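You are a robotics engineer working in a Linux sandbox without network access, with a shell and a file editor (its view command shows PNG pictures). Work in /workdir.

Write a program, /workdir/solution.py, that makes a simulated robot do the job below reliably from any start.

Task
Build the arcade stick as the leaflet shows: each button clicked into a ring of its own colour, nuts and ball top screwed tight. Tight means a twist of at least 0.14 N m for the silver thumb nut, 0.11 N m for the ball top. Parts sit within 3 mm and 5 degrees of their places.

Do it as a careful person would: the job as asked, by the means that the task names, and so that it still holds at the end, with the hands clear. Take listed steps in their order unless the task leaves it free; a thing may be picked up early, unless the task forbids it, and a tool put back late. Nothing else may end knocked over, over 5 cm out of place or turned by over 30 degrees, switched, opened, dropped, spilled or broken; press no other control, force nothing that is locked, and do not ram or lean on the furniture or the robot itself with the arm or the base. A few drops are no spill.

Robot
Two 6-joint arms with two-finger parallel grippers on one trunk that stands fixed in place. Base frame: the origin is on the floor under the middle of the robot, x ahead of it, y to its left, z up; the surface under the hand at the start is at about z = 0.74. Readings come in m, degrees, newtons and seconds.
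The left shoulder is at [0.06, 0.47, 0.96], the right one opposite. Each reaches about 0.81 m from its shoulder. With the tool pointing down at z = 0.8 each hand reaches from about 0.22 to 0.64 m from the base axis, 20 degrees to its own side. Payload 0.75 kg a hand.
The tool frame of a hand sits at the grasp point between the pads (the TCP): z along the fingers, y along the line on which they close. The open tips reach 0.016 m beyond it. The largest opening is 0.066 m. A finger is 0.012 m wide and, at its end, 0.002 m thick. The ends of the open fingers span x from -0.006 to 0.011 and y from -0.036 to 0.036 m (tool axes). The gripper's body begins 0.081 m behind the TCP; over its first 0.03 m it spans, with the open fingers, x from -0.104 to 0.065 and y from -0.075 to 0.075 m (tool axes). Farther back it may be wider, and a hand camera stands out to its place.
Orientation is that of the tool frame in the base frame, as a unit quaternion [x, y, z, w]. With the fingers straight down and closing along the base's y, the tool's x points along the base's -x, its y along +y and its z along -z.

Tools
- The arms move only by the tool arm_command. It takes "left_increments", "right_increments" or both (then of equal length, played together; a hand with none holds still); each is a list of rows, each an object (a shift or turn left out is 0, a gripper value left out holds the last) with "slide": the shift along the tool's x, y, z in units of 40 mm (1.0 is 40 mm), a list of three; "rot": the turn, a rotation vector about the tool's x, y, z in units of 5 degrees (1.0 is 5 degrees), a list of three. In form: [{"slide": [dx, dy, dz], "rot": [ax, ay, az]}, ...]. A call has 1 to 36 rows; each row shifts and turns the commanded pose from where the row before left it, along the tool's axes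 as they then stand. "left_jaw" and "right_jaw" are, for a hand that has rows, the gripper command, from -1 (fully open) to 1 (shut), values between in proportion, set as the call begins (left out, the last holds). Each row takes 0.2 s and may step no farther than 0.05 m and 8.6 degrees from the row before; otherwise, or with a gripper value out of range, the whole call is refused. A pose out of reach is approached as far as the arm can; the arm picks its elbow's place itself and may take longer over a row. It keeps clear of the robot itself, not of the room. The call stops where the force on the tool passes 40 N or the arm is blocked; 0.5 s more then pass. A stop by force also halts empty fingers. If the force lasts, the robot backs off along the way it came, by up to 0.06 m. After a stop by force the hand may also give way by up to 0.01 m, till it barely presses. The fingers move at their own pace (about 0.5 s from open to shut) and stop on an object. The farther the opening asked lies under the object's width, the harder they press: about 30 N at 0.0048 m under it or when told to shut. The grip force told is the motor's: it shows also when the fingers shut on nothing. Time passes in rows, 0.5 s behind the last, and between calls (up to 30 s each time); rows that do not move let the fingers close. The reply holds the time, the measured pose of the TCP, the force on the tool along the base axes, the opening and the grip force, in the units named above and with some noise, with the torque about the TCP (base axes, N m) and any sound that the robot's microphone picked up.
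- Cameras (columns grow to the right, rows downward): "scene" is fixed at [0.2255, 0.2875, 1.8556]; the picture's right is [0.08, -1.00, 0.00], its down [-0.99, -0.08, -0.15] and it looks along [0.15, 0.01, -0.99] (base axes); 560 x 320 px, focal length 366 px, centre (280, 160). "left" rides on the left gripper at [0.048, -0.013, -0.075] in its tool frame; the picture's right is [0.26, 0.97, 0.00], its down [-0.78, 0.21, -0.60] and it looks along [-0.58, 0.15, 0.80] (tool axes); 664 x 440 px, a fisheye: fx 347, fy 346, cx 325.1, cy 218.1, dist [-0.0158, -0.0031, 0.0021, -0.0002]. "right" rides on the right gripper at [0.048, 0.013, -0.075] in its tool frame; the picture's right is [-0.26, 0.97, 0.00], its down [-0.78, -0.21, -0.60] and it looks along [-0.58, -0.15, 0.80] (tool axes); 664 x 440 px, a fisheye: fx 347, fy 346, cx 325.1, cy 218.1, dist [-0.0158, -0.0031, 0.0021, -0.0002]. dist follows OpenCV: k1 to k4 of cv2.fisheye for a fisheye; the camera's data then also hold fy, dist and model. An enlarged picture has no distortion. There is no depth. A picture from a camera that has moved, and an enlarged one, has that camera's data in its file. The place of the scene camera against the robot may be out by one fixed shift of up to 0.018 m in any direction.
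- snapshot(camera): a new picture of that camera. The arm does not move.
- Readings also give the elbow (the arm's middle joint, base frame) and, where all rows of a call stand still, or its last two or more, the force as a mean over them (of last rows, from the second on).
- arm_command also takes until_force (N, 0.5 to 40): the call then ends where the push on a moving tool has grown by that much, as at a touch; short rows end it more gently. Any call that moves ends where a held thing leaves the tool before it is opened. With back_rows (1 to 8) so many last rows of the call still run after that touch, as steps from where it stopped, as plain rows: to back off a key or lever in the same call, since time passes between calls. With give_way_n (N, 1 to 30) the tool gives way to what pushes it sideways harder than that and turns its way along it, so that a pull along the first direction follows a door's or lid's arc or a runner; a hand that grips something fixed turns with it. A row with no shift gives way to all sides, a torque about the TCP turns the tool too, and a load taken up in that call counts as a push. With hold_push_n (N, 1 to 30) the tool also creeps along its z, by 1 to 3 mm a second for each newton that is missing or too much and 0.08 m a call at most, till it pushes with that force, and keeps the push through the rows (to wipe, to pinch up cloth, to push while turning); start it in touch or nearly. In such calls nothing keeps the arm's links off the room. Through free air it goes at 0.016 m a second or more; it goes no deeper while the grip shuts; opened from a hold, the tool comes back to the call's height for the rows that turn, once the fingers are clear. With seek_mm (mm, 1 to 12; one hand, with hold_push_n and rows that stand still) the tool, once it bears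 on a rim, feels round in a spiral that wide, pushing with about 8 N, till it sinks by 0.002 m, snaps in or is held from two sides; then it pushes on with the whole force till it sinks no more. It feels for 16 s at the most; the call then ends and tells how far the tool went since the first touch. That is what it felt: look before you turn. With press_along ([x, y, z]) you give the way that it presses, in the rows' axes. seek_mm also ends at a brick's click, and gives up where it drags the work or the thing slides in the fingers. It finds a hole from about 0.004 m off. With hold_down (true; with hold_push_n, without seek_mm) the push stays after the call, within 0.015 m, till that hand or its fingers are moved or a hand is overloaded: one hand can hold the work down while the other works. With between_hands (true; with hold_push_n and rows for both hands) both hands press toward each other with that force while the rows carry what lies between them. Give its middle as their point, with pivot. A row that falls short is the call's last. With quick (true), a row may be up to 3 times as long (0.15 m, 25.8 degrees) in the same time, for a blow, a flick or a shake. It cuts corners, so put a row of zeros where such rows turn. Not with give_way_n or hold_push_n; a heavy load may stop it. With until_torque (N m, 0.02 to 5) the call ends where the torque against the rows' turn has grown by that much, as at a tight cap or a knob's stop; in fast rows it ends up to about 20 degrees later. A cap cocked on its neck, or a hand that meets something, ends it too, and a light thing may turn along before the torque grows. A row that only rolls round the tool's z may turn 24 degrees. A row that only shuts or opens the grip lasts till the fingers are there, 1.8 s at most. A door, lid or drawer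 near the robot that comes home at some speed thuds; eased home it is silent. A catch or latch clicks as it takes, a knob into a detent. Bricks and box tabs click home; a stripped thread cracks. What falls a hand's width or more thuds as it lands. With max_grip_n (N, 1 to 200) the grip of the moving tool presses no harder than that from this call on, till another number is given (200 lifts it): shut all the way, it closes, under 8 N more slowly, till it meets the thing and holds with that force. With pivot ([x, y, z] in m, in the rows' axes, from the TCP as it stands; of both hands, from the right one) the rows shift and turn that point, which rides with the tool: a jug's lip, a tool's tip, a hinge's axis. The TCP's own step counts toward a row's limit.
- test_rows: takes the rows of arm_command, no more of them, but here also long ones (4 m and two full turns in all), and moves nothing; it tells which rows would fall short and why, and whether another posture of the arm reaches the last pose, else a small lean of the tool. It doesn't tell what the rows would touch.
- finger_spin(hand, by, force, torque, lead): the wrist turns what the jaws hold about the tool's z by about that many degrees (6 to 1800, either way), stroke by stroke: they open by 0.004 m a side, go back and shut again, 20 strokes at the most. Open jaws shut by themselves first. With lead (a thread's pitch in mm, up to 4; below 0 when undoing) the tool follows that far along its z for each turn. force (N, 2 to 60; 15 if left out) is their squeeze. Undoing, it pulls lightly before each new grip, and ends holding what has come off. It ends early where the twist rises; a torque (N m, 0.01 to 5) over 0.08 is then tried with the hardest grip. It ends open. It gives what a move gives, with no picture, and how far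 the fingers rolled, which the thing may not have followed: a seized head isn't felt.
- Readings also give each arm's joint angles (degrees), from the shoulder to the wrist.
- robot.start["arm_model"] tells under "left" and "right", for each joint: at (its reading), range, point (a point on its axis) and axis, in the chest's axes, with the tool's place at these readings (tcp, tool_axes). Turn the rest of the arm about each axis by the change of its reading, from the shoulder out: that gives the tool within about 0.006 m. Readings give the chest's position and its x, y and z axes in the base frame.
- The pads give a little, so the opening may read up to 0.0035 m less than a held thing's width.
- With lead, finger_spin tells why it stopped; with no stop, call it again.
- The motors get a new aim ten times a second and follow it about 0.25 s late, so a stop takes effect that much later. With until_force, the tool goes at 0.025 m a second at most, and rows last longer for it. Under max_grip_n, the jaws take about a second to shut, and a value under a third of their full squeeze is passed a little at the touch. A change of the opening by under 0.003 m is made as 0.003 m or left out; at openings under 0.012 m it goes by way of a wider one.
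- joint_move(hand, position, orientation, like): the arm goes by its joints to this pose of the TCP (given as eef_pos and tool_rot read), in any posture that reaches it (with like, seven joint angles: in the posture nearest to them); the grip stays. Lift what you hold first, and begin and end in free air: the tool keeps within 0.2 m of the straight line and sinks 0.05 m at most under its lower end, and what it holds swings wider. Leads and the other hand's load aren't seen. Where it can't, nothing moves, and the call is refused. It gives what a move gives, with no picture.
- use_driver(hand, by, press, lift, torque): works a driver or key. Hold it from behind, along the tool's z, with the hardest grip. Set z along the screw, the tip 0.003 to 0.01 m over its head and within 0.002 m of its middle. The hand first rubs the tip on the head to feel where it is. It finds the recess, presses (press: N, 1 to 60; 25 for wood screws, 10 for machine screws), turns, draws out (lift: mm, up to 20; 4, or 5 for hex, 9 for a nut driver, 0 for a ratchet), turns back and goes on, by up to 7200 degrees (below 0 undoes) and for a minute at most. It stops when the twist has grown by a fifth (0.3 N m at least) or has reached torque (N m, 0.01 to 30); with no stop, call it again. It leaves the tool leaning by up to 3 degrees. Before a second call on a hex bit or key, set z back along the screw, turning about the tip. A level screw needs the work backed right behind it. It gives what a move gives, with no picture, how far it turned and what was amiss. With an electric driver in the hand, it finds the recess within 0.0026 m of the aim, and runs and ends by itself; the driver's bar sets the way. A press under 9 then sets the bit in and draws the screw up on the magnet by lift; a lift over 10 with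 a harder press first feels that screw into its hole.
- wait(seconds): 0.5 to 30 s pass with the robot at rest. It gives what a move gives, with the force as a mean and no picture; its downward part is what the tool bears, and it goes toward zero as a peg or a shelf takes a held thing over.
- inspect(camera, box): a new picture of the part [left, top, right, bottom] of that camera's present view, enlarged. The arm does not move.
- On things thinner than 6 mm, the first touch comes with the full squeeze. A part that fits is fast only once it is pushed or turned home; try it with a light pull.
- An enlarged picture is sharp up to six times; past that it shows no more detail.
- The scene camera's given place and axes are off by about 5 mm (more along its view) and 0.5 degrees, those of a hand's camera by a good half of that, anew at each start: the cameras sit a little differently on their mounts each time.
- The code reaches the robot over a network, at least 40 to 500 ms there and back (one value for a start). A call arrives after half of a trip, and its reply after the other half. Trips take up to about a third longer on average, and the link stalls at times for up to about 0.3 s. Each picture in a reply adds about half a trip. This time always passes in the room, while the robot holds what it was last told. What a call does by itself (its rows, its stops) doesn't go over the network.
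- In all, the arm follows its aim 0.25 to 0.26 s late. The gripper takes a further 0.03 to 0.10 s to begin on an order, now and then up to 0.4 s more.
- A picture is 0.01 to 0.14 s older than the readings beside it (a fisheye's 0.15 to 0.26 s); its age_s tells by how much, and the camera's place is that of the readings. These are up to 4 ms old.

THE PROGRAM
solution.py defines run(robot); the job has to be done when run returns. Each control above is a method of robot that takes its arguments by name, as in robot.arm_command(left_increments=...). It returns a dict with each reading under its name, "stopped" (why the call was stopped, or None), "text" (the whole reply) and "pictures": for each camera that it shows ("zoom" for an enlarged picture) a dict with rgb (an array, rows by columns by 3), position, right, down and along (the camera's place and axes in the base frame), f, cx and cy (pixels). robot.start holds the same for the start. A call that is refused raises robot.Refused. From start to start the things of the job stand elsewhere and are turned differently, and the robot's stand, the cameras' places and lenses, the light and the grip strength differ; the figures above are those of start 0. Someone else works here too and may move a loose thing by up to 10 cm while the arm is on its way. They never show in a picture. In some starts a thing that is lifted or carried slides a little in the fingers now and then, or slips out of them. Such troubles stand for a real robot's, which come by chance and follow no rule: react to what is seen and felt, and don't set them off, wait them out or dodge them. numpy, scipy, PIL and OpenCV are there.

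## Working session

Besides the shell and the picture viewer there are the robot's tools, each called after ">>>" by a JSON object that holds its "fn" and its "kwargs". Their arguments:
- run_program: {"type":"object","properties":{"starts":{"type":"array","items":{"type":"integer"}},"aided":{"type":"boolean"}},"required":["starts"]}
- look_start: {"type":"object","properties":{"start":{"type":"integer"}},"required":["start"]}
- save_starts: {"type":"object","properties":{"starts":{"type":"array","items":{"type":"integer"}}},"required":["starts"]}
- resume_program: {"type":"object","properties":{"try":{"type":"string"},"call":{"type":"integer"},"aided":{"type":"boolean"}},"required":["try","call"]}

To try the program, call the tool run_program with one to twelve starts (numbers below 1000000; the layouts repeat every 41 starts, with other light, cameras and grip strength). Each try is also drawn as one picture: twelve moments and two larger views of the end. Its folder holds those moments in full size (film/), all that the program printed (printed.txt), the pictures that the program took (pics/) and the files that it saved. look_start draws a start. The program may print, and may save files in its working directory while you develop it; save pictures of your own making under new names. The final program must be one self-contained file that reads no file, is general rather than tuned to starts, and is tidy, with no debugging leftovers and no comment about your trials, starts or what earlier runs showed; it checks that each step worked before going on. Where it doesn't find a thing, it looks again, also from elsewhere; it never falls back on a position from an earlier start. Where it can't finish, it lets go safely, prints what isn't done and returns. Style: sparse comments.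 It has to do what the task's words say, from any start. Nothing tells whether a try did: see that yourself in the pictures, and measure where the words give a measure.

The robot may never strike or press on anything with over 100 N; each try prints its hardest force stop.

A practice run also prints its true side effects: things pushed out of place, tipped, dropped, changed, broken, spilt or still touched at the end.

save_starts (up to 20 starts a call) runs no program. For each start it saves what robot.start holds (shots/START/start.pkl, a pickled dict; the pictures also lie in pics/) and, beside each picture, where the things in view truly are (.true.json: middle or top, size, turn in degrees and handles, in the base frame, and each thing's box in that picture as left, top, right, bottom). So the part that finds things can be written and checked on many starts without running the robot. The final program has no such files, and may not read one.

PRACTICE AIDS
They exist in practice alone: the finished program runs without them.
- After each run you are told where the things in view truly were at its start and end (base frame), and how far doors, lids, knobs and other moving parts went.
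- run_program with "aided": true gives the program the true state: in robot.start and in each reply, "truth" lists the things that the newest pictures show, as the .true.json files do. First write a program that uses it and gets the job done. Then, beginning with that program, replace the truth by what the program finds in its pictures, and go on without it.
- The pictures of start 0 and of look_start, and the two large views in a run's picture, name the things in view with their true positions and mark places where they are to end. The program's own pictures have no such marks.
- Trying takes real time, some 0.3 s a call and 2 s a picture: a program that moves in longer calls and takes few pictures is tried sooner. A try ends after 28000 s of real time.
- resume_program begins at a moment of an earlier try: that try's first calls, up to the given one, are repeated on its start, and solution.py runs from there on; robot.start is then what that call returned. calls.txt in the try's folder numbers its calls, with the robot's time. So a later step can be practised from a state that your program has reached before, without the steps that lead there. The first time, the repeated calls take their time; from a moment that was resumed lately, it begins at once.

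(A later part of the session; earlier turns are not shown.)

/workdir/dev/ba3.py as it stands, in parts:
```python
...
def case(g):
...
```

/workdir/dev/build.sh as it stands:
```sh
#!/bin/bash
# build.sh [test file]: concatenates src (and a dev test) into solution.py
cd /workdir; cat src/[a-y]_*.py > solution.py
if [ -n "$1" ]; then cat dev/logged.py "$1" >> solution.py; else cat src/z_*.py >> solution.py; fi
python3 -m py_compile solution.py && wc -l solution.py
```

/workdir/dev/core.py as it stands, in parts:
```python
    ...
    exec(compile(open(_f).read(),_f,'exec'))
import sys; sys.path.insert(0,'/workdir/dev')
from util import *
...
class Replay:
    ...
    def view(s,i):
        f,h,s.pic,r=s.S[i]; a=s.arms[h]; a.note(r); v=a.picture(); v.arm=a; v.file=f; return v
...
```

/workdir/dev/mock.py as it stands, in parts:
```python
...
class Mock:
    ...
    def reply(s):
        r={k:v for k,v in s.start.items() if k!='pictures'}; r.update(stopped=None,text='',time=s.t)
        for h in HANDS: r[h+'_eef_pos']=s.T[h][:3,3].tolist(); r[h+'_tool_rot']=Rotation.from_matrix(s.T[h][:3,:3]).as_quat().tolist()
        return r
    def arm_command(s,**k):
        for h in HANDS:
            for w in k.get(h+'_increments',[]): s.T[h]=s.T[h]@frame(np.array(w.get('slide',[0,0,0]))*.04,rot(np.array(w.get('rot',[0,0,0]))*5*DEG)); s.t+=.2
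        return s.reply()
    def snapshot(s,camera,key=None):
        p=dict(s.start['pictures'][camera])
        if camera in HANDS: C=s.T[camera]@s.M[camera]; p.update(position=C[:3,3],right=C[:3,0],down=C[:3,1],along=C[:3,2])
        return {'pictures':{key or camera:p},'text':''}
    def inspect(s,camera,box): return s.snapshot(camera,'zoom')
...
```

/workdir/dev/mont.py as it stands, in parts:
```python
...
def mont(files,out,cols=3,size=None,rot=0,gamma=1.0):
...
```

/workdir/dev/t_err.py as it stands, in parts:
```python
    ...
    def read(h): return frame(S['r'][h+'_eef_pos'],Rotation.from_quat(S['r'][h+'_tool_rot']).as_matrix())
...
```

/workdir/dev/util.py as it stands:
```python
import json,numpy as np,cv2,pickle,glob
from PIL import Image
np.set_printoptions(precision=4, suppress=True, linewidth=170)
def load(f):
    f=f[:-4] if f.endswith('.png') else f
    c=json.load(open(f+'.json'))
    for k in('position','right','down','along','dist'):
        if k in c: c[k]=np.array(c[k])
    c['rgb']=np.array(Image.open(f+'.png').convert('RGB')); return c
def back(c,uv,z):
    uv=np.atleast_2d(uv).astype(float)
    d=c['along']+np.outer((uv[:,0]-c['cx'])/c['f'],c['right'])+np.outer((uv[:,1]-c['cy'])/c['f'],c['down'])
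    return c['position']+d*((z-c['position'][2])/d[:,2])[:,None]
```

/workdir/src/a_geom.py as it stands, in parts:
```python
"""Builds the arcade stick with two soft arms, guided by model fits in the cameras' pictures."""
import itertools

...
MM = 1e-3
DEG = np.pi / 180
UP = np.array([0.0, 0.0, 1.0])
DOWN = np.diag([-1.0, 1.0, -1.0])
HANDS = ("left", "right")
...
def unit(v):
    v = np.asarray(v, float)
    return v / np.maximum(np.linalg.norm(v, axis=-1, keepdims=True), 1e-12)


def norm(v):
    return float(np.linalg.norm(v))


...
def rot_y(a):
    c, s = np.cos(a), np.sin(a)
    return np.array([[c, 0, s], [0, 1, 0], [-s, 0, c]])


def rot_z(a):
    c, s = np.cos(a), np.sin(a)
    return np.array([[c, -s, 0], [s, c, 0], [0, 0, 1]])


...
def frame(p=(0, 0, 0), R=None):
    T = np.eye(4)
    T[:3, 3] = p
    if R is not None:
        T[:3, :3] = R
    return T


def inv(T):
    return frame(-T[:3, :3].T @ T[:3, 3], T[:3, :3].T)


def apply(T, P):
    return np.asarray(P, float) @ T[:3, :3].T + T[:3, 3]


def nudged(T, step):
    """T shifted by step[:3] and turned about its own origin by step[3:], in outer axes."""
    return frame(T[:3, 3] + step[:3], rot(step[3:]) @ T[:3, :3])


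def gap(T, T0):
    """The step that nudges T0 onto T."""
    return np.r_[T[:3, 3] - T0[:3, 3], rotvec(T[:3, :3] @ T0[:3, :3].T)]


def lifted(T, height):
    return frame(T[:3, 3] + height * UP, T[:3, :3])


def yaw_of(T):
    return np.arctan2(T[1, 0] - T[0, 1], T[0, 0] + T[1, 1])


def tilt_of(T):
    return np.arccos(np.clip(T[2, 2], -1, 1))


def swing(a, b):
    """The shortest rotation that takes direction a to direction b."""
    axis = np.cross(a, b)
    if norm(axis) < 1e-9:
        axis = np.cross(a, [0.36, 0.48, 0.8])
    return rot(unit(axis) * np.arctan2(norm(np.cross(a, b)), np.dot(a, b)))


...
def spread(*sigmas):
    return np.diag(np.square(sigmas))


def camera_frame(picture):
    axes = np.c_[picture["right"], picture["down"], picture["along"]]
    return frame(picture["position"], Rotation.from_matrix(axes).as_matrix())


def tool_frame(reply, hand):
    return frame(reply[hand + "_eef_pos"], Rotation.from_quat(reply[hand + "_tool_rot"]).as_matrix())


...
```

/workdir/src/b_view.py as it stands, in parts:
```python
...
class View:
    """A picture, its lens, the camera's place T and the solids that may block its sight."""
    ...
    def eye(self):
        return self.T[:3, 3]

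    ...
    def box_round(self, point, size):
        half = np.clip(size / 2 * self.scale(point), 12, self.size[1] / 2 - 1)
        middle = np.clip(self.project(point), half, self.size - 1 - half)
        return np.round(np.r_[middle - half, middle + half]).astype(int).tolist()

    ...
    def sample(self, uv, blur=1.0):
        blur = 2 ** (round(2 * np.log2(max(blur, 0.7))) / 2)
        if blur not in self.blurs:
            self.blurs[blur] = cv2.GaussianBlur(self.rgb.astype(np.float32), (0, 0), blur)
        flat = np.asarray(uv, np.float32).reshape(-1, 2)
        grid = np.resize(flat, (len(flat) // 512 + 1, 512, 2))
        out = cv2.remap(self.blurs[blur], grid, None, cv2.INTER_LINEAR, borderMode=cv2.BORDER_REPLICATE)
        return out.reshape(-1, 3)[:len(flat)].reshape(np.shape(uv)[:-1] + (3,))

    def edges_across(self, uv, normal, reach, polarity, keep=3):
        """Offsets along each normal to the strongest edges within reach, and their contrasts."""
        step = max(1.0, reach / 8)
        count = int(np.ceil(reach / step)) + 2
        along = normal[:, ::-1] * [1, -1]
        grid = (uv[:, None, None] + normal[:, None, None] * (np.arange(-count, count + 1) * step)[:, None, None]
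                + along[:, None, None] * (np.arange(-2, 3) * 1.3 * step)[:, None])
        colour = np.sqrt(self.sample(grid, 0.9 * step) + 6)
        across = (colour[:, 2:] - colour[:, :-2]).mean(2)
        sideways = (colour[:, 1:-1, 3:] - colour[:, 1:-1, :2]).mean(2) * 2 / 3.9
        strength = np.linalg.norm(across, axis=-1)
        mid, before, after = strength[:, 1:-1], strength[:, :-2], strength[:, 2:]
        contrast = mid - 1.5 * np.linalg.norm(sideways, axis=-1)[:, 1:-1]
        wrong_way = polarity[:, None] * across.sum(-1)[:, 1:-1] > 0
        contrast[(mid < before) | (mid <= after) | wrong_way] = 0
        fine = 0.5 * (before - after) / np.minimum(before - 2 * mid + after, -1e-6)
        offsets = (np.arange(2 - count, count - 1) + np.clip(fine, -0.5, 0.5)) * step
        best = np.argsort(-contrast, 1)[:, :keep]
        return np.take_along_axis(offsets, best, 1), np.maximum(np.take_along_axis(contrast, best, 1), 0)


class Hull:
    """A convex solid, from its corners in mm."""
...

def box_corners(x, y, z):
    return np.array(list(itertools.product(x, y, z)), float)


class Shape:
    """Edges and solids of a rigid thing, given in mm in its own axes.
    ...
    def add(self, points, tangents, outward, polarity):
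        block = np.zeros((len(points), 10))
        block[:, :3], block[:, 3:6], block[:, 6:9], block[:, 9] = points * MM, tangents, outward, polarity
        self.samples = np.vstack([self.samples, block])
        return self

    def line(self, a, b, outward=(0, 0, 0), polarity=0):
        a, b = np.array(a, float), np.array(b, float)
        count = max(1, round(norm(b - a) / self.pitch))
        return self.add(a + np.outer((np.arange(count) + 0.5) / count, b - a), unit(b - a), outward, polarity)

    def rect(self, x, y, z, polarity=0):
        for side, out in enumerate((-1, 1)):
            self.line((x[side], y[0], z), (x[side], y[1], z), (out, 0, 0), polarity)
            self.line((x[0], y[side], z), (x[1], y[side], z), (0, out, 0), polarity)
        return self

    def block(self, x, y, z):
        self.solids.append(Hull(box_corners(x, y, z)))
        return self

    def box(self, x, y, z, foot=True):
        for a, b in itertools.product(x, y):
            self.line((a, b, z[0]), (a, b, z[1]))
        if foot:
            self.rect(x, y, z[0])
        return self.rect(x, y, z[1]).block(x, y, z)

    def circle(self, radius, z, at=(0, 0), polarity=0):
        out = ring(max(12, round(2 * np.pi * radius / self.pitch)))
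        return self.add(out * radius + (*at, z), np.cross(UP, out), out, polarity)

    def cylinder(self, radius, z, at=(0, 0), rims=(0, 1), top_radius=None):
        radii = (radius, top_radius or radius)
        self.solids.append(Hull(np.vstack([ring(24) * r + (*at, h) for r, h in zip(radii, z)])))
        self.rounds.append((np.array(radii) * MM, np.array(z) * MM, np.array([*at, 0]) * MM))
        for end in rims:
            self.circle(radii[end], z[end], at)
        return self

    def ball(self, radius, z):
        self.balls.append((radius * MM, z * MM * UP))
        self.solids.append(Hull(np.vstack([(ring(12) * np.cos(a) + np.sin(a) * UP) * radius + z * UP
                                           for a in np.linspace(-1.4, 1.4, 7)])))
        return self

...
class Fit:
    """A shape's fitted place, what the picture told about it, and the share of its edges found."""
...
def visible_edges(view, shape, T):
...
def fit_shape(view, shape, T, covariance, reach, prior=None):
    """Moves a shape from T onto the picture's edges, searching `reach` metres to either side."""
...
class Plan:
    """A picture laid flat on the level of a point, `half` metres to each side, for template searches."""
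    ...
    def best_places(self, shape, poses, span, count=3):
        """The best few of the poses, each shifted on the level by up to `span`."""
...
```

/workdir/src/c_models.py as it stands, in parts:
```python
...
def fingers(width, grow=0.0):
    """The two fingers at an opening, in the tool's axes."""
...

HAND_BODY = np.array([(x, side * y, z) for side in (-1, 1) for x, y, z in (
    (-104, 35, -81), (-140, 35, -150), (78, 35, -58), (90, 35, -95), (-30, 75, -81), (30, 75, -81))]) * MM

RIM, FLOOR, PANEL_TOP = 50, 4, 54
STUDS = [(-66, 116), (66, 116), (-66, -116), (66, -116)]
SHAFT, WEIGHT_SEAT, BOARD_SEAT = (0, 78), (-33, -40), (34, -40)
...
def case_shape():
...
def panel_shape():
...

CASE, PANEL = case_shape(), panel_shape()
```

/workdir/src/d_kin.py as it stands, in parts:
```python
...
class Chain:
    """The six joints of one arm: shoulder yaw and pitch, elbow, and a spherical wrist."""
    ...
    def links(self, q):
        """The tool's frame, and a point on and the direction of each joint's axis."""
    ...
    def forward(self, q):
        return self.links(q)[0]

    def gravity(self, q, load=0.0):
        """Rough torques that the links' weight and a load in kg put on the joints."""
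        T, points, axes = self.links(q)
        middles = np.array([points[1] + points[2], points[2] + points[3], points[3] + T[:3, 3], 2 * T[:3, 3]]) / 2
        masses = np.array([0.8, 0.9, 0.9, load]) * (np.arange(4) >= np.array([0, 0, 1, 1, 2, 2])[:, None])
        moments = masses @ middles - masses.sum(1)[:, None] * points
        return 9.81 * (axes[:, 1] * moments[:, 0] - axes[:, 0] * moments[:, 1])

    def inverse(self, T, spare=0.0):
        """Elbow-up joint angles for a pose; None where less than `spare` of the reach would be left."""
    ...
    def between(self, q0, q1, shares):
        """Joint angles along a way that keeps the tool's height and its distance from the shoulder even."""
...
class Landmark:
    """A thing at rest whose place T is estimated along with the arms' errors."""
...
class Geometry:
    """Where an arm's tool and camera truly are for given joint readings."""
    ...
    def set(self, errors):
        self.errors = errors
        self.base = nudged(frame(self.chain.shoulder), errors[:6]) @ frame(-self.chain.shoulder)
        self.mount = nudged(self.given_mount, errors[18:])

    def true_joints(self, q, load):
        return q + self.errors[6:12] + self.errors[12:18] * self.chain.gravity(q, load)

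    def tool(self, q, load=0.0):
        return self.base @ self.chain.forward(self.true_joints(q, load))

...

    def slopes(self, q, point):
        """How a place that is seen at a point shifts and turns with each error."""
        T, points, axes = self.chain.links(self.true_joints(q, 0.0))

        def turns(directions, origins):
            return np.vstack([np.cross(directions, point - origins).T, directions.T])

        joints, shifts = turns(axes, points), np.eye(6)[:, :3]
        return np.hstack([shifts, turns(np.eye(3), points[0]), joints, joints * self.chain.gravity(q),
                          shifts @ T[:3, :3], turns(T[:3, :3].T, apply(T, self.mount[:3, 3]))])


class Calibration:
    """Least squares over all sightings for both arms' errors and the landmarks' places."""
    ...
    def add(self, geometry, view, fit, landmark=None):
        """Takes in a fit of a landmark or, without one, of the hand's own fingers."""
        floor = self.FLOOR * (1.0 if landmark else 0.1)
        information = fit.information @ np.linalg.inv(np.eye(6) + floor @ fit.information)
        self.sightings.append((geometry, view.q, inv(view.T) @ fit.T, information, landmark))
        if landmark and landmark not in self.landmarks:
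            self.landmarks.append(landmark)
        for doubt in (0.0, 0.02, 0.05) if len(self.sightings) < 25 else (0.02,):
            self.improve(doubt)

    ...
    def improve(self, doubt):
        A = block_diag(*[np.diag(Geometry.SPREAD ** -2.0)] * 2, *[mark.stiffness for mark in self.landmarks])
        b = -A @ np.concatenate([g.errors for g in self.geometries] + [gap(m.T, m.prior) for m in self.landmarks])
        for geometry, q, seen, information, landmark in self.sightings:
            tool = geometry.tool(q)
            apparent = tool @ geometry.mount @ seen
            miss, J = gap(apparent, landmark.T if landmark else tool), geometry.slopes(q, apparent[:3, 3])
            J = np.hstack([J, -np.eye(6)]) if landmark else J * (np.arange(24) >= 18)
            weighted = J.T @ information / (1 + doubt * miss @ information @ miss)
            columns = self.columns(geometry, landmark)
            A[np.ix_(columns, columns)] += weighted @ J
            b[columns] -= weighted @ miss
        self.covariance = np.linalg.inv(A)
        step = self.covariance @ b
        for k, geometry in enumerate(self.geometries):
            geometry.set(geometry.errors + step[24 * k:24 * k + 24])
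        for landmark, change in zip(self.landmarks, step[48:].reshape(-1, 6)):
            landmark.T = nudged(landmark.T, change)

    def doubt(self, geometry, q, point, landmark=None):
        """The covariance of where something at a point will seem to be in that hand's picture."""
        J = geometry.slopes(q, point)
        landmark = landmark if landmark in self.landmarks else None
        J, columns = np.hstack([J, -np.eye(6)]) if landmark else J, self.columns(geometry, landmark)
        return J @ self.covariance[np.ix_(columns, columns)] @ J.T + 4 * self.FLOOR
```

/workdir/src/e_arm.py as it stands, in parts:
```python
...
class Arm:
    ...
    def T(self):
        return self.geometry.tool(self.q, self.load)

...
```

View /workdir/pics/v.png

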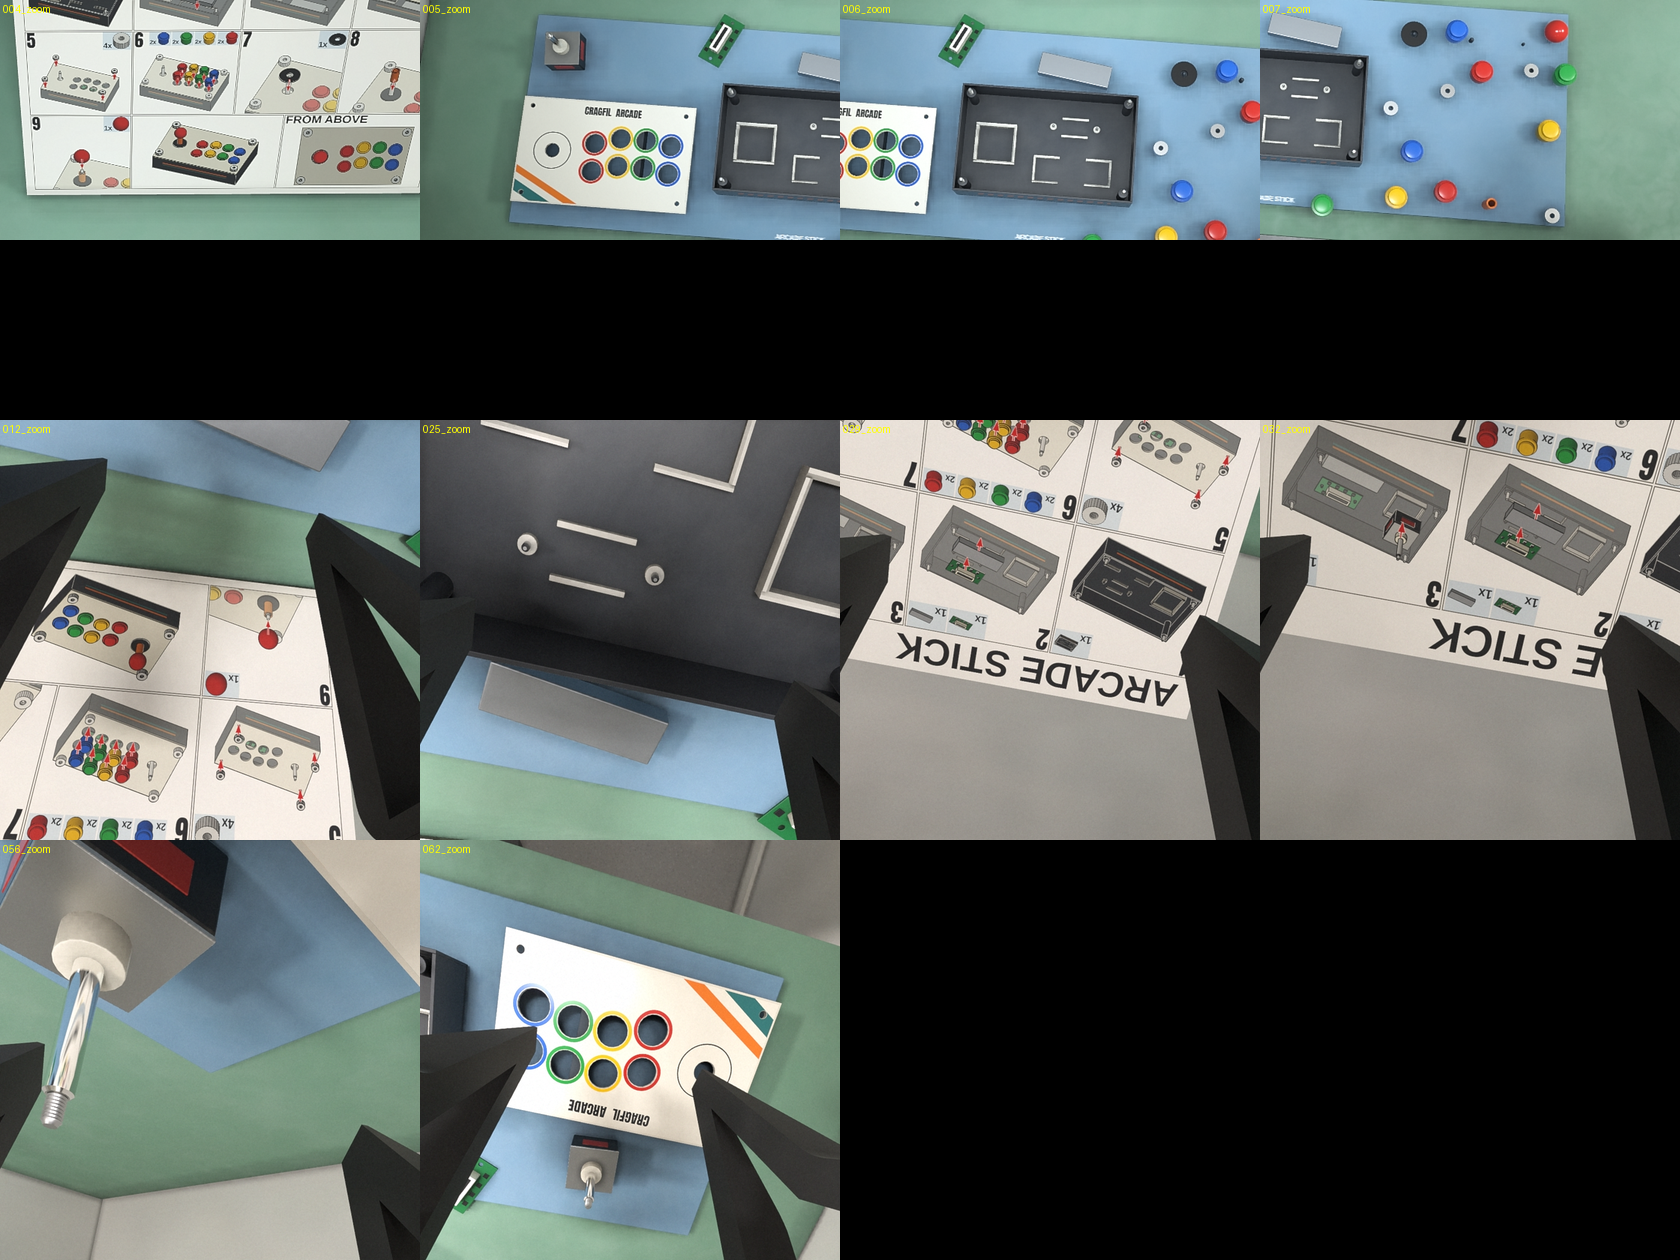

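```bash
cd /workdir; python3 - <<'E'
import re
p='src/c_models.py'; s=open(p).read()
a=s.index('HAND_BODY ='); b=s.index('RIM, FLOOR')
s=s[:a]+'''def grid(*axes):
    return np.array(list(itertools.product(*axes)), float)


def hand_points(width):
    """Points all over the fingers and the near side of the hand, in the tool's axes."""
    parts = [grid(range(-104, 66, 12), range(-75, 76, 15), [-81]), grid(range(42, 91, 12), range(-36, 37, 12), [-58]),
             grid([-140, 90], range(-40, 41, 20), [-150])]
    for z in (16, 12, 8, 3, -3, -10, -17, -25, -33, -42, -52, -65):
        back, front, inner, outer = (np.interp(-z, (-16, 20, 45, 81), values) for values in (
            (-1.4, -14.2, -23, -30), (8.6, 15.8, 32, 32), (0, 3.6, 6, 8), (2, 17.8, 28, 42)))
        across = np.linspace(inner, outer, 3) + width / MM / 2
        parts.append(grid(np.linspace(back, front, 5), np.r_[across, -across], [z]))
    return np.vstack(parts) * MM


'''+s[b:]
s=s.replace('''CASE, PANEL = case_shape(), panel_shape()
''','''def board_shape():
    shape = Shape(1).box((-40, 40), (-19, 19), (0, 1.6)).box((-22, 22), (-7, 7), (1.6, 14.6))
    return shape.rect((-19, 19), (-3, 3), 14.6, -1).circle(2.7, 1.6, (-33, 0)).circle(2.7, 1.6, (33, 0))


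def lever_shape():
    shape = Shape(1).box((-26, 26), (-26, 26), (0, 32)).cylinder(11, (32, 42))
    return shape.cylinder(4.5, (42, 85), rims=(1,)).cylinder(3, (85, 93), rims=())


def button_shape():
    shape = Shape(0.8).cylinder(11.5, (0, 4), rims=(0,), top_radius=14).cylinder(14, (4, 20.4), rims=())
    return shape.cylinder(16.5, (20.4, 23.8)).cylinder(12.1, (23.8, 29.5))


class Kind:
    """A sort of part and how it is taken: where the pads touch, how far the tips go past that (mm),
    the width between them, the directions in which they can close (degrees) and the mass (kg)."""

    def __init__(self, name, shape, touch, depth, width, rolls=None, mass=0.0):
        self.name, self.shape, self.width, self.mass, self.round = name, shape, width * MM, mass, rolls is None
        self.touch, self.pad = np.array(touch) * MM, np.array([2.5, 0, 16 - depth]) * MM
        self.rolls = np.array(range(0, 360, 15) if self.round else rolls) * DEG
        self.corners = np.vstack([solid.corners for solid in shape.solids])
        self.radius, self.height = np.hypot(*self.corners.T[:2]).max(), self.corners[:, 2].max()

    def grasps(self, pitch):
        """The tool's frames, in the part's axes, for a tool that leans about its closing line."""
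        turns = [rot_z(roll) @ rot_y(pitch) @ DOWN for roll in self.rolls]
        return np.array([frame(self.touch - R @ self.pad, R) for R in turns])


CASE = case_shape()
PANEL = Kind("panel", panel_shape(), (-1, -3, 2), 8, 22, [-40.1], 0.2)
BOARD = Kind("board", board_shape(), (0, 0, 10), 4.5, 14, [0, 180])
WEIGHT = Kind("weight", Shape(1.5).box((-55, 55), (-17, 17), (0, 16)), (0, 0, 10), 4, 34, [0, 180], 0.47)
LEVER = Kind("lever unit", lever_shape(), (0, 0, 25), 5, 52, [0, 90, 180, 270], 0.1)
NUT = Kind("nut", Shape(0.6).cylinder(7.6, (0, 4), rims=(0,)).cylinder(10.6, (4, 14)).circle(3.8, 14, polarity=-1),
           (0, 0, 8), 4, 21.2)
BUTTON = Kind("button", button_shape(), (0, 0, 22), 5, 33)
WASHER = Kind("washer", Shape(0.8).cylinder(20, (0, 3)).circle(5.4, 3), (0, 0, 1.5), 5, 40)
SLEEVE = Kind("sleeve", Shape(0.5).cylinder(7.4, (0, 29)).circle(5.6, 29), (0, 0, 19), 5, 14.8)
BALL = Kind("ball top", Shape(0.8).ball(17.5, 16), (0, 0, 16), 6, 35)
''')
open(p,'w').write(s)

p='src/b_view.py'; s=open(p).read()
s=s.replace('''def box_corners(x, y, z):
    return np.array(list(itertools.product(x, y, z)), float)


''','').replace('Hull(box_corners(x, y, z))','Hull(grid(x, y, z))')
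s=s.replace('''        grid = np.resize(flat, (len(flat) // 512 + 1, 512, 2))
        out = cv2.remap(self.blurs[blur], grid,''','''        rows = np.resize(flat, (len(flat) // 512 + 1, 512, 2))
        out = cv2.remap(self.blurs[blur], rows,''')
s=s.replace('''        grid = (uv[:, None, None] + normal''','''        taps = (uv[:, None, None] + normal''').replace('self.sample(grid, 0.9 * step)','self.sample(taps, 0.9 * step)')
open(p,'w').write(s)
p='src/c_models.py'; s=open(p).read()
s=s.replace('''def grid(*axes):
    return np.array(list(itertools.product(*axes)), float)


''','')
open(p,'w').write(s)
p='src/a_geom.py'; s=open(p).read()
s+='''

def grid(*axes):
    return np.array(list(itertools.product(*axes)), float)
'''
open(p,'w').write(s)

p='src/d_kin.py'; s=open(p).read()
s=s.replace('''    def slopes(self, q, point):''','''    def slopes(self, q, load, point):''').replace('self.true_joints(q, 0.0))','self.true_joints(q, load))').replace('joints * self.chain.gravity(q),','joints * self.chain.gravity(q, load),')
s=s.replace('(geometry, view.q, inv(view.T)','(geometry, view.posture, inv(view.T)')
s=s.replace('for geometry, q, seen, information, landmark in self.sightings:\n            tool = geometry.tool(q)','for geometry, posture, seen, information, landmark in self.sightings:\n            tool = geometry.tool(*posture)')
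s=s.replace('geometry.slopes(q, apparent[:3, 3])','geometry.slopes(*posture, apparent[:3, 3])')
s=s.replace('def doubt(self, geometry, q, point, landmark=None):','def doubt(self, geometry, posture, point, landmark=None):').replace('J = geometry.slopes(q, point)','J = geometry.slopes(*posture, point)')
open(p,'w').write(s)
E
python3 - <<'E'
import pickle,numpy as np
np.set_printoptions(precision=2,suppress=True,linewidth=160)
exec(open('/workdir/dev/core.py').read())
s=pickle.load(open('/workdir/runs/011_start8/start.pkl','rb')); c=Chain(s,'left'); print(c.limits/DEG, c.upper, c.fore, c.hand)
L=pickle.load(open('/workdir/runs/011_start8/log.pkl','rb'))
print(L[1][2])
E
```

```text
[[-175.  175.]
 [-104.   70.]
 [   2.  178.]
 [-175.  175.]
 [-105.  126.]
 [-175.  175.]] [0.0596 0.     0.3   ] 0.2999999666666648 0.19973267133846684
{'stopped': None, 'time': 4.2, 'left_eef_pos': [0.4509, 0.3671, 1.0776], 'left_tool_rot': [-0.003, 0.985, -0.042, -0.166], 'left_wrist_force': [-3.7, 0.3, -2.3], 'left_ft_torque': [0.02, -0.08, 0.03], 'left_gripper_width': 0.0659, 'left_gripper_force': 0.0, 'left_joint angles': [10.7, 22.2, 0.0, 58.2, 9.3, 117.3, 14.0], 'left_elbow': [0.2251, 0.4388, 1.2151], 'right_eef_pos': [0.2704, -0.3637, 1.0023], 'right_tool_rot': [0.001, 1.0, 0.001, -0.002], 'right_wrist_force': [2.0, 1.2, 1.1], 'right_ft_torque': [-0.04, 0.01, 0.01], 'right_gripper_width': 0.0659, 'right_gripper_force': 0.1, 'right_joint angles': [26.7, -22.1, 0.0, 123.3, 0.2, 79.0, 26.7], 'right_elbow': [0.008, -0.496, 1.26], "left joints allow a turn about the tool's z of": [180.0, -160.0], 'chest position': [-0.0002, -0.0001, 0.9601], 'chest axes': [[1.0, 0.0, 0.0], [0.0, 1.0, 0.0], [0.0, 0.0, 1.0]], 'truth': [{'name': 'steel weight', 'centre': [0.544, 0.086, 0.756], 'size': [0.11, 0.034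, 0.016], 'yaw': -141.0, 'tilt': 0, 'foot_top_z': [0.748, 0.764]}, {'name': 'encoder board', 'centre': [0.563, 0.386, 0.755], 'size': [0.08, 0.038, 0.015], 'yaw': 17.0, 'tilt': 0, 'foot_top_z': [0.748, 0.763]}, {'name': 'lever unit', 'centre': [0.493, 0.458, 0.794], 'size': [0.052, 0.052, 0.093], 'yaw': -93.0, 'tilt': 0, 'foot_top_z': [0.748, 0.841]}, {'name': 'button panel', 'centre': [0.355, 0.428, 0.772], 'size': [0.26, 0.16, 0.004], 'yaw': -90.0, 'tilt': 0, 'foot_top_z': [0.77, 0.774]}, {'name': 'dust washer', 'centre': [0.52, -0.072, 0.761], 'size': [0.04, 0.04, 0.003], 'yaw': 90.0, 'tilt': 0, 'foot_top_z': [0.76, 0.763]}, {'name': 'shaft sleeve', 'centre': [0.42, -0.144, 0.762], 'size': [0.015, 0.015, 0.029], 'yaw': 164.0, 'tilt': 0, 'foot_top_z': [0.748, 0.777]}, {'name': 'silver thumb nut', 'centre': [0.408, -0.036, 0.755], 'size': [0.022, 0.021, 0.014], 'yaw': 2.0, 'tilt': 0, 'foot_top_z': [0.748, 0.762]}, {'name': 'silver thumb nut', 'centre': [0.486, -0.12, 0.755], 'size': [0.022, 0.021, 0.014], 'yaw': -45.0, 'tilt': 0, 'foot_top_z': [0.748, 0.762]}, {'name': 'silver thumb nut', 'centre': [0.541, -0.217, 0.755], 'size': [0.022, 0.021, 0.014], 'yaw': -169.0, 'tilt': 0, 'foot_top_z': [0.748, 0.762]}, {'name': 'silver thumb nut', 'centre': [0.549, -0.141, 0.755], 'size': [0.022, 0.021, 0.014], 'yaw': -27.0, 'tilt': 0, 'foot_top_z': [0.748, 0.762]}, {'name': 'red arcade button', 'centre': [0.349, -0.13, 0.763], 'size': [0.033, 0.033, 0.03], 'yaw': -8.0, 'tilt': 0, 'foot_top_z': [0.748, 0.778]}, {'name': 'red arcade button', 'centre': [0.353, -0.182, 0.763], 'size': [0.033, 0.033, 0.03], 'yaw': -13.0, 'tilt': 0, 'foot_top_z': [0.748, 0.778]}, {'name': 'yellow arcade button', 'centre': [0.272, 0.064, 0.763], 'size': [0.033, 0.033, 0.03], 'yaw': 80.0, 'tilt': 0, 'foot_top_z':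 [0.748, 0.778]}, {'name': 'yellow arcade button', 'centre': [0.423, -0.229, 0.763], 'size': [0.033, 0.033, 0.03], 'yaw': -157.0, 'tilt': 0, 'foot_top_z': [0.748, 0.778]}, {'name': 'green arcade button', 'centre': [0.284, -0.254, 0.763], 'size': [0.033, 0.033, 0.03], 'yaw': -156.0, 'tilt': 0, 'foot_top_z': [0.748, 0.778]}, {'name': 'green arcade button', 'centre': [0.528, -0.34, 0.756], 'size': [0.033, 0.033, 0.03], 'yaw': 39.0, 'tilt': 84, 'foot_top_z': [0.735, 0.776]}]}
```

```bash
cd /workdir; python3 - <<'E'
p='src/c_models.py'; s=open(p).read()
a=s.index('class Kind:'); b=s.index('CASE = case_shape()')
s=s[:a]+'''class Kind:
    """A sort of part and how it is taken: where the pads touch, how far the tips go past that and the
    width between them (mm), in how many turns it looks alike, and the way the fingers close (degrees)."""

    def __init__(self, name, shape, touch, depth, width, turns=24, roll=0.0, mass=0.0):
        self.name, self.shape, self.width, self.roll, self.mass = name, shape, width * MM, roll * DEG, mass
        self.touch, self.pad = np.array(touch) * MM, np.array([2.5, 0, 16 - depth]) * MM
        self.round = turns > 4
        self.turns = np.array([frame(R=rot_z(2 * np.pi * k / turns)) for k in range(turns)])
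        self.corners = np.vstack([solid.corners for solid in shape.solids])
        self.radius, self.height = np.hypot(*self.corners.T[:2]).max(), self.corners[:, 2].max()

    def grasp(self, pitch):
        """The tool's frame in the part's axes, leaning about the line on which the fingers close."""
        R = rot_z(self.roll) @ rot_y(pitch) @ DOWN
        return frame(self.touch - R @ self.pad, R)


'''+s[b:]
s=s.replace('8, 22, [-40.1], 0.2)','8, 22, 1, -40.1, mass=0.2)').replace('4.5, 14, [0, 180])','4.5, 14, 2)').replace('4, 34, [0, 180], 0.47)','4, 34, 2, mass=0.47)').replace('5, 52, [0, 90, 180, 270], 0.1)','5, 52, 4, mass=0.1)')
open(p,'w').write(s)
E
cat > src/e_arm.py <<'E'


# ---------------------------------------------------------------- the arms

class Trouble(Exception):
    """A step that did not work out."""


class Arm:
    """Moves one arm in true coordinates, making up for the droop and the friction of its joints."""

    DROOP = np.array([0, 0.17, 0.13, 0.1, 0.3, 0]) * DEG
    FRICTION = np.array([0.14, 0.52, 0.4, 0.12, 0.14, 0.16]) * DEG
    OPEN = 0.066

    def __init__(self, robot, hand):
        self.robot, self.hand = robot, hand
        self.chain = Chain(robot.start, hand)
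        self.lens = robot.start["pictures"][hand]
        self.geometry = Geometry(self.chain, inv(tool_frame(robot.start, hand)) @ camera_frame(self.lens))
        self.mount_known = self.parked = False
        self.held = self.grip = self.pressed = None
        self.slack, self.borne = np.zeros(6), 0.0
        self.note(robot.start)

    def note(self, reply):
        self.reply, self.stopped = reply, reply.get("stopped")
        self.q = self.chain.inverse(tool_frame(reply, self.hand))
        self.width = reply[self.hand + "_gripper_width"]

    @property
    def load(self):
        return self.held.kind.mass if self.held else 0.0

    @property
    def T(self):
        return self.geometry.tool(self.q, self.load)

    def joints(self, T):
        q = self.geometry.joints(T, self.load)
        if q is None:
            raise Trouble("a pose is out of reach")
        return q

    def spare_reach(self, T):
        wrist = T[..., :3, 3] - self.chain.hand * T[..., :3, 2]
        span = norm(self.chain.upper) + self.chain.fore
        return span - np.linalg.norm(wrist - apply(self.geometry.base, self.chain.shoulder), axis=-1)

    def within_reach(self, T):
        """T, drawn toward the shoulder as far as it has to be."""
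        inward = unit((self.chain.shoulder - T[:3, 3]) * [1, 1, 0])
        return frame(T[:3, 3] + 1.3 * max(0.0, 0.004 - self.spare_reach(T)) * inward, T[:3, :3])

    def motors(self, q, load):
        return q - self.DROOP * self.chain.gravity(q, load)

    def lose_track(self):
        self.slack, self.pressed, self.borne = np.zeros(6), None, self.load

    def send(self, rows, opening=None, **options):
        if opening is not None:
            options[self.hand + "_jaw"] = float(np.clip(1 - 2 * opening / self.OPEN, -1, 1))
        for first in range(0, len(rows), 36):
            self.note(self.robot.arm_command(**{self.hand + "_increments": rows[first:first + 36]}, **options))
            if self.stopped:
                self.lose_track()
                return False
        return True

    def follow(self, way, rest=0, push=0.0, ease=False, **options):
        """Sends a row for each of the joint readings on the way and bears down with `push` newtons at its end.

        With `ease` the joints end in the middle of their play. False if the call was stopped."""
        motors = self.motors(self.q if self.pressed is None else self.pressed, self.borne)
        rows, aim = [], self.chain.forward(motors + self.FRICTION * self.slack)
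        limit = 2.9 if options.get("quick") else 0.97
        loads = np.linspace(self.borne, self.load - push / 9.81, len(way) + 1)[1:]
        for q, load in zip(way, loads if push else np.full(len(way), self.load)):
            motors, before = self.motors(q, load), motors
            self.slack = np.clip(self.slack + (motors - before) / (0.03 * DEG), -1, 1) * (not ease)
            step = gap(self.chain.forward(motors + self.FRICTION * self.slack), aim)
            parts = int(max(norm(step[:3]) / 0.05, norm(step[3:]) / (8.6 * DEG)) / limit) + 1
            for _ in range(parts):
                R, aim = aim[:3, :3], nudged(aim, step / parts)
                rows.append({"slide": (step[:3] @ R / parts / 0.04).tolist(),
                             "rot": (step[3:] @ R / parts / (5 * DEG)).tolist()})
        self.pressed, self.borne, self.parked = way[-1] if push else None, loads[-1], False
        return self.send(rows + [{"slide": [0, 0, 0]}] * rest, **options)

    def way(self, poses, stride=0.02, turn=8 * DEG, q=None):
        """Joint readings from here through the poses, with a soft start and a halt at each."""
        way, q = [], self.q if q is None else q
        for T in poses:
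            goal = self.joints(T)
            step = gap(self.chain.forward(goal), self.chain.forward(q))
            size = max(norm(step[:3]) / stride, norm(step[3:]) / turn, abs(goal[5] - q[5]) / turn)
            shares = np.r_[0.4, np.ones(int(size)), 0.4].cumsum() if size > 0.4 else np.ones(1)
            way += self.chain.between(q, goal, shares / shares[-1])[:-1] + [goal] * (1 + (size > 1))
            q = goal
        return way

    def go(self, *poses, stride=0.02, **options):
        if not self.follow(self.way(poses, stride), **options):
            raise Trouble(f"the {self.hand} arm was stopped: {self.stopped}")

    def set_fingers(self, opening, **options):
        self.send([{"slide": [0, 0, 0]}] * 3, opening, **options)

    def settle(self, T, ride, across, along, radius=0.02):
        """Brings a frame that rides with the tool to T, the last bit sideways by the wrist alone."""
        for _ in range(7):
            now = self.T @ ride
            miss = gap(T, now)
            if abs(miss[2]) > along or norm(miss[:2]) > 0.0025 or norm(miss[3:5]) * max(radius, 0.1) > 0.0018:
                self.go(T @ inv(ride), stride=0.012)
            elif norm(miss[:2]) + abs(miss[5]) * radius > across:
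                _, points, axes = self.chain.links(self.geometry.true_joints(self.q, self.load))
                J = np.vstack([np.cross(axes[3:], now[:3, 3] - points[3:]).T[:2], axes[3:, 2]])
                self.follow([self.q + np.r_[0, 0, 0, np.linalg.solve(J, miss[[0, 1, 5]])]])
            else:
                return True
        return False

    def press(self, T, push, stride=0.004):
        """Goes to T or as near as it can get, and bears down."""
        way = self.way([T], stride, q=self.pressed)
        return self.follow(way + way[-1:] * int(1 + push / 8), 1, push)

    def relax(self):
        self.follow([self.q], ease=True)

    def picture(self, point=None, size=0.0):
        """A view from the hand's camera: all of it, or an enlarged square round a point."""
        geometry = self.geometry
        if point is None:
            picture = self.robot.snapshot(camera=self.hand)["pictures"][self.hand]
        else:
            box = View(self.lens, self.T @ geometry.mount).box_round(point, size)
            picture = self.robot.inspect(camera=self.hand, box=box)["pictures"]["zoom"]
        if not self.mount_known:
            geometry.given_mount, self.mount_known = inv(tool_frame(self.reply, self.hand)) @ camera_frame(picture), True
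            geometry.set(geometry.errors)
        q = self.chain.inverse(camera_frame(picture) @ inv(geometry.given_mount))
        self.slack, self.q = np.clip(self.slack - (q - self.q) / self.FRICTION, -1, 1), q
        view = View(picture, self.T @ geometry.mount)
        view.posture = q, self.load
        return view
E
cat > src/f_bench.py <<'E'


# ---------------------------------------------------------------- the bench

class Part:
    """A part as last seen; `fitted` once it sits in its place."""

    def __init__(self, kind, T, colour=None):
        self.kind, self.T, self.colour, self.fitted = kind, T, colour, False

    @property
    def middle(self):
        return apply(self.T, self.kind.height / 2 * UP)


class Terrain:
    """Heights over the bench, with every solid grown sideways by a margin."""

    CELL, CORNER, SIZE = 0.002, np.array([-0.2, -1.1]), (650, 1100)

    def __init__(self, solids, ground, margin):
        heights = np.full(self.SIZE, ground, np.float32)
        for corners in sorted(solids, key=lambda corners: corners[:, 2].max()):
            outline = cv2.convexHull(self.cells(corners)[:, ::-1].copy())
            cv2.fillConvexPoly(heights, outline, max(ground, float(corners[:, 2].max())))
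        span = 2 * round(margin / self.CELL) + 1
        self.heights = cv2.dilate(heights, cv2.getStructuringElement(cv2.MORPH_ELLIPSE, (span, span)))

    def cells(self, points):
        return np.round((points[..., :2] - self.CORNER) / self.CELL).astype(np.int32)

    def clearance(self, points):
        i, j = np.clip(self.cells(points), 0, np.array(self.SIZE) - 1).T
        return float((points[:, 2] - self.heights[i, j]).min())


class Bench:
    """Both arms, their calibration, the things around them, and safe ways between those."""

    TABLE = 0.745
    # The side wall, the back wall and the leaflet's stand, in the case's axes.
    KEEP_OUT = [grid((-1, 1), (0.625, 1.5), [1]), grid((0.59, 1), (-1.5, 1.5), [1])] + [
        grid((0.23 + 0.6 * z, 0.6), (-0.3, 0.14), [z + 0.025]) for z in np.arange(0, 0.3, 0.025)]

    def __init__(self, robot):
        self.robot = robot
        self.arms = [Arm(robot, hand) for hand in HANDS]
        self.calibration = Calibration(arm.geometry for arm in self.arms)
        self.case = self.lid = None
        self.parts = []

    @property
    def ground(self):
        return self.case.T[2, 3] if self.case else self.TABLE

    def things(self, without=None):
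        held = [arm.held for arm in self.arms]
        things = [(part.kind.shape, part.T) for part in self.parts if part is not without and part not in held]
        return things + ([(CASE, self.case.T)] if self.case and without is not self.case else [])

    def terrain(self, margin, without=None, ground=None):
        solids = [apply(T, solid.corners) for shape, T in self.things(without) for solid in shape.solids]
        solids += [apply(self.case.T, corners) for corners in self.KEEP_OUT] if self.case else []
        return Terrain(solids, ground or self.ground, margin)

    def travel(self, arm, T, opening=None, headroom=0.012):
        """Up as far as needed, across, and down to T."""
        for other in self.arms:
            if other is not arm and not other.parked and T is not None:
                self.travel(other, None)
        home = frame([0.26, arm.chain.shoulder[1] * (0.95 if arm.hand == "left" else 0.8), 1.0], DOWN)
        goal, start = home if T is None else T, arm.T
        body = hand_points(max(arm.width, opening or 0))
        if arm.held:
            body = np.vstack([body, apply(arm.grip, arm.held.kind.shape.samples[:, :3])])
        terrain = self.terrain(headroom)
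        floor = min(start[2, 3], goal[2, 3]) if self.case else 1.0
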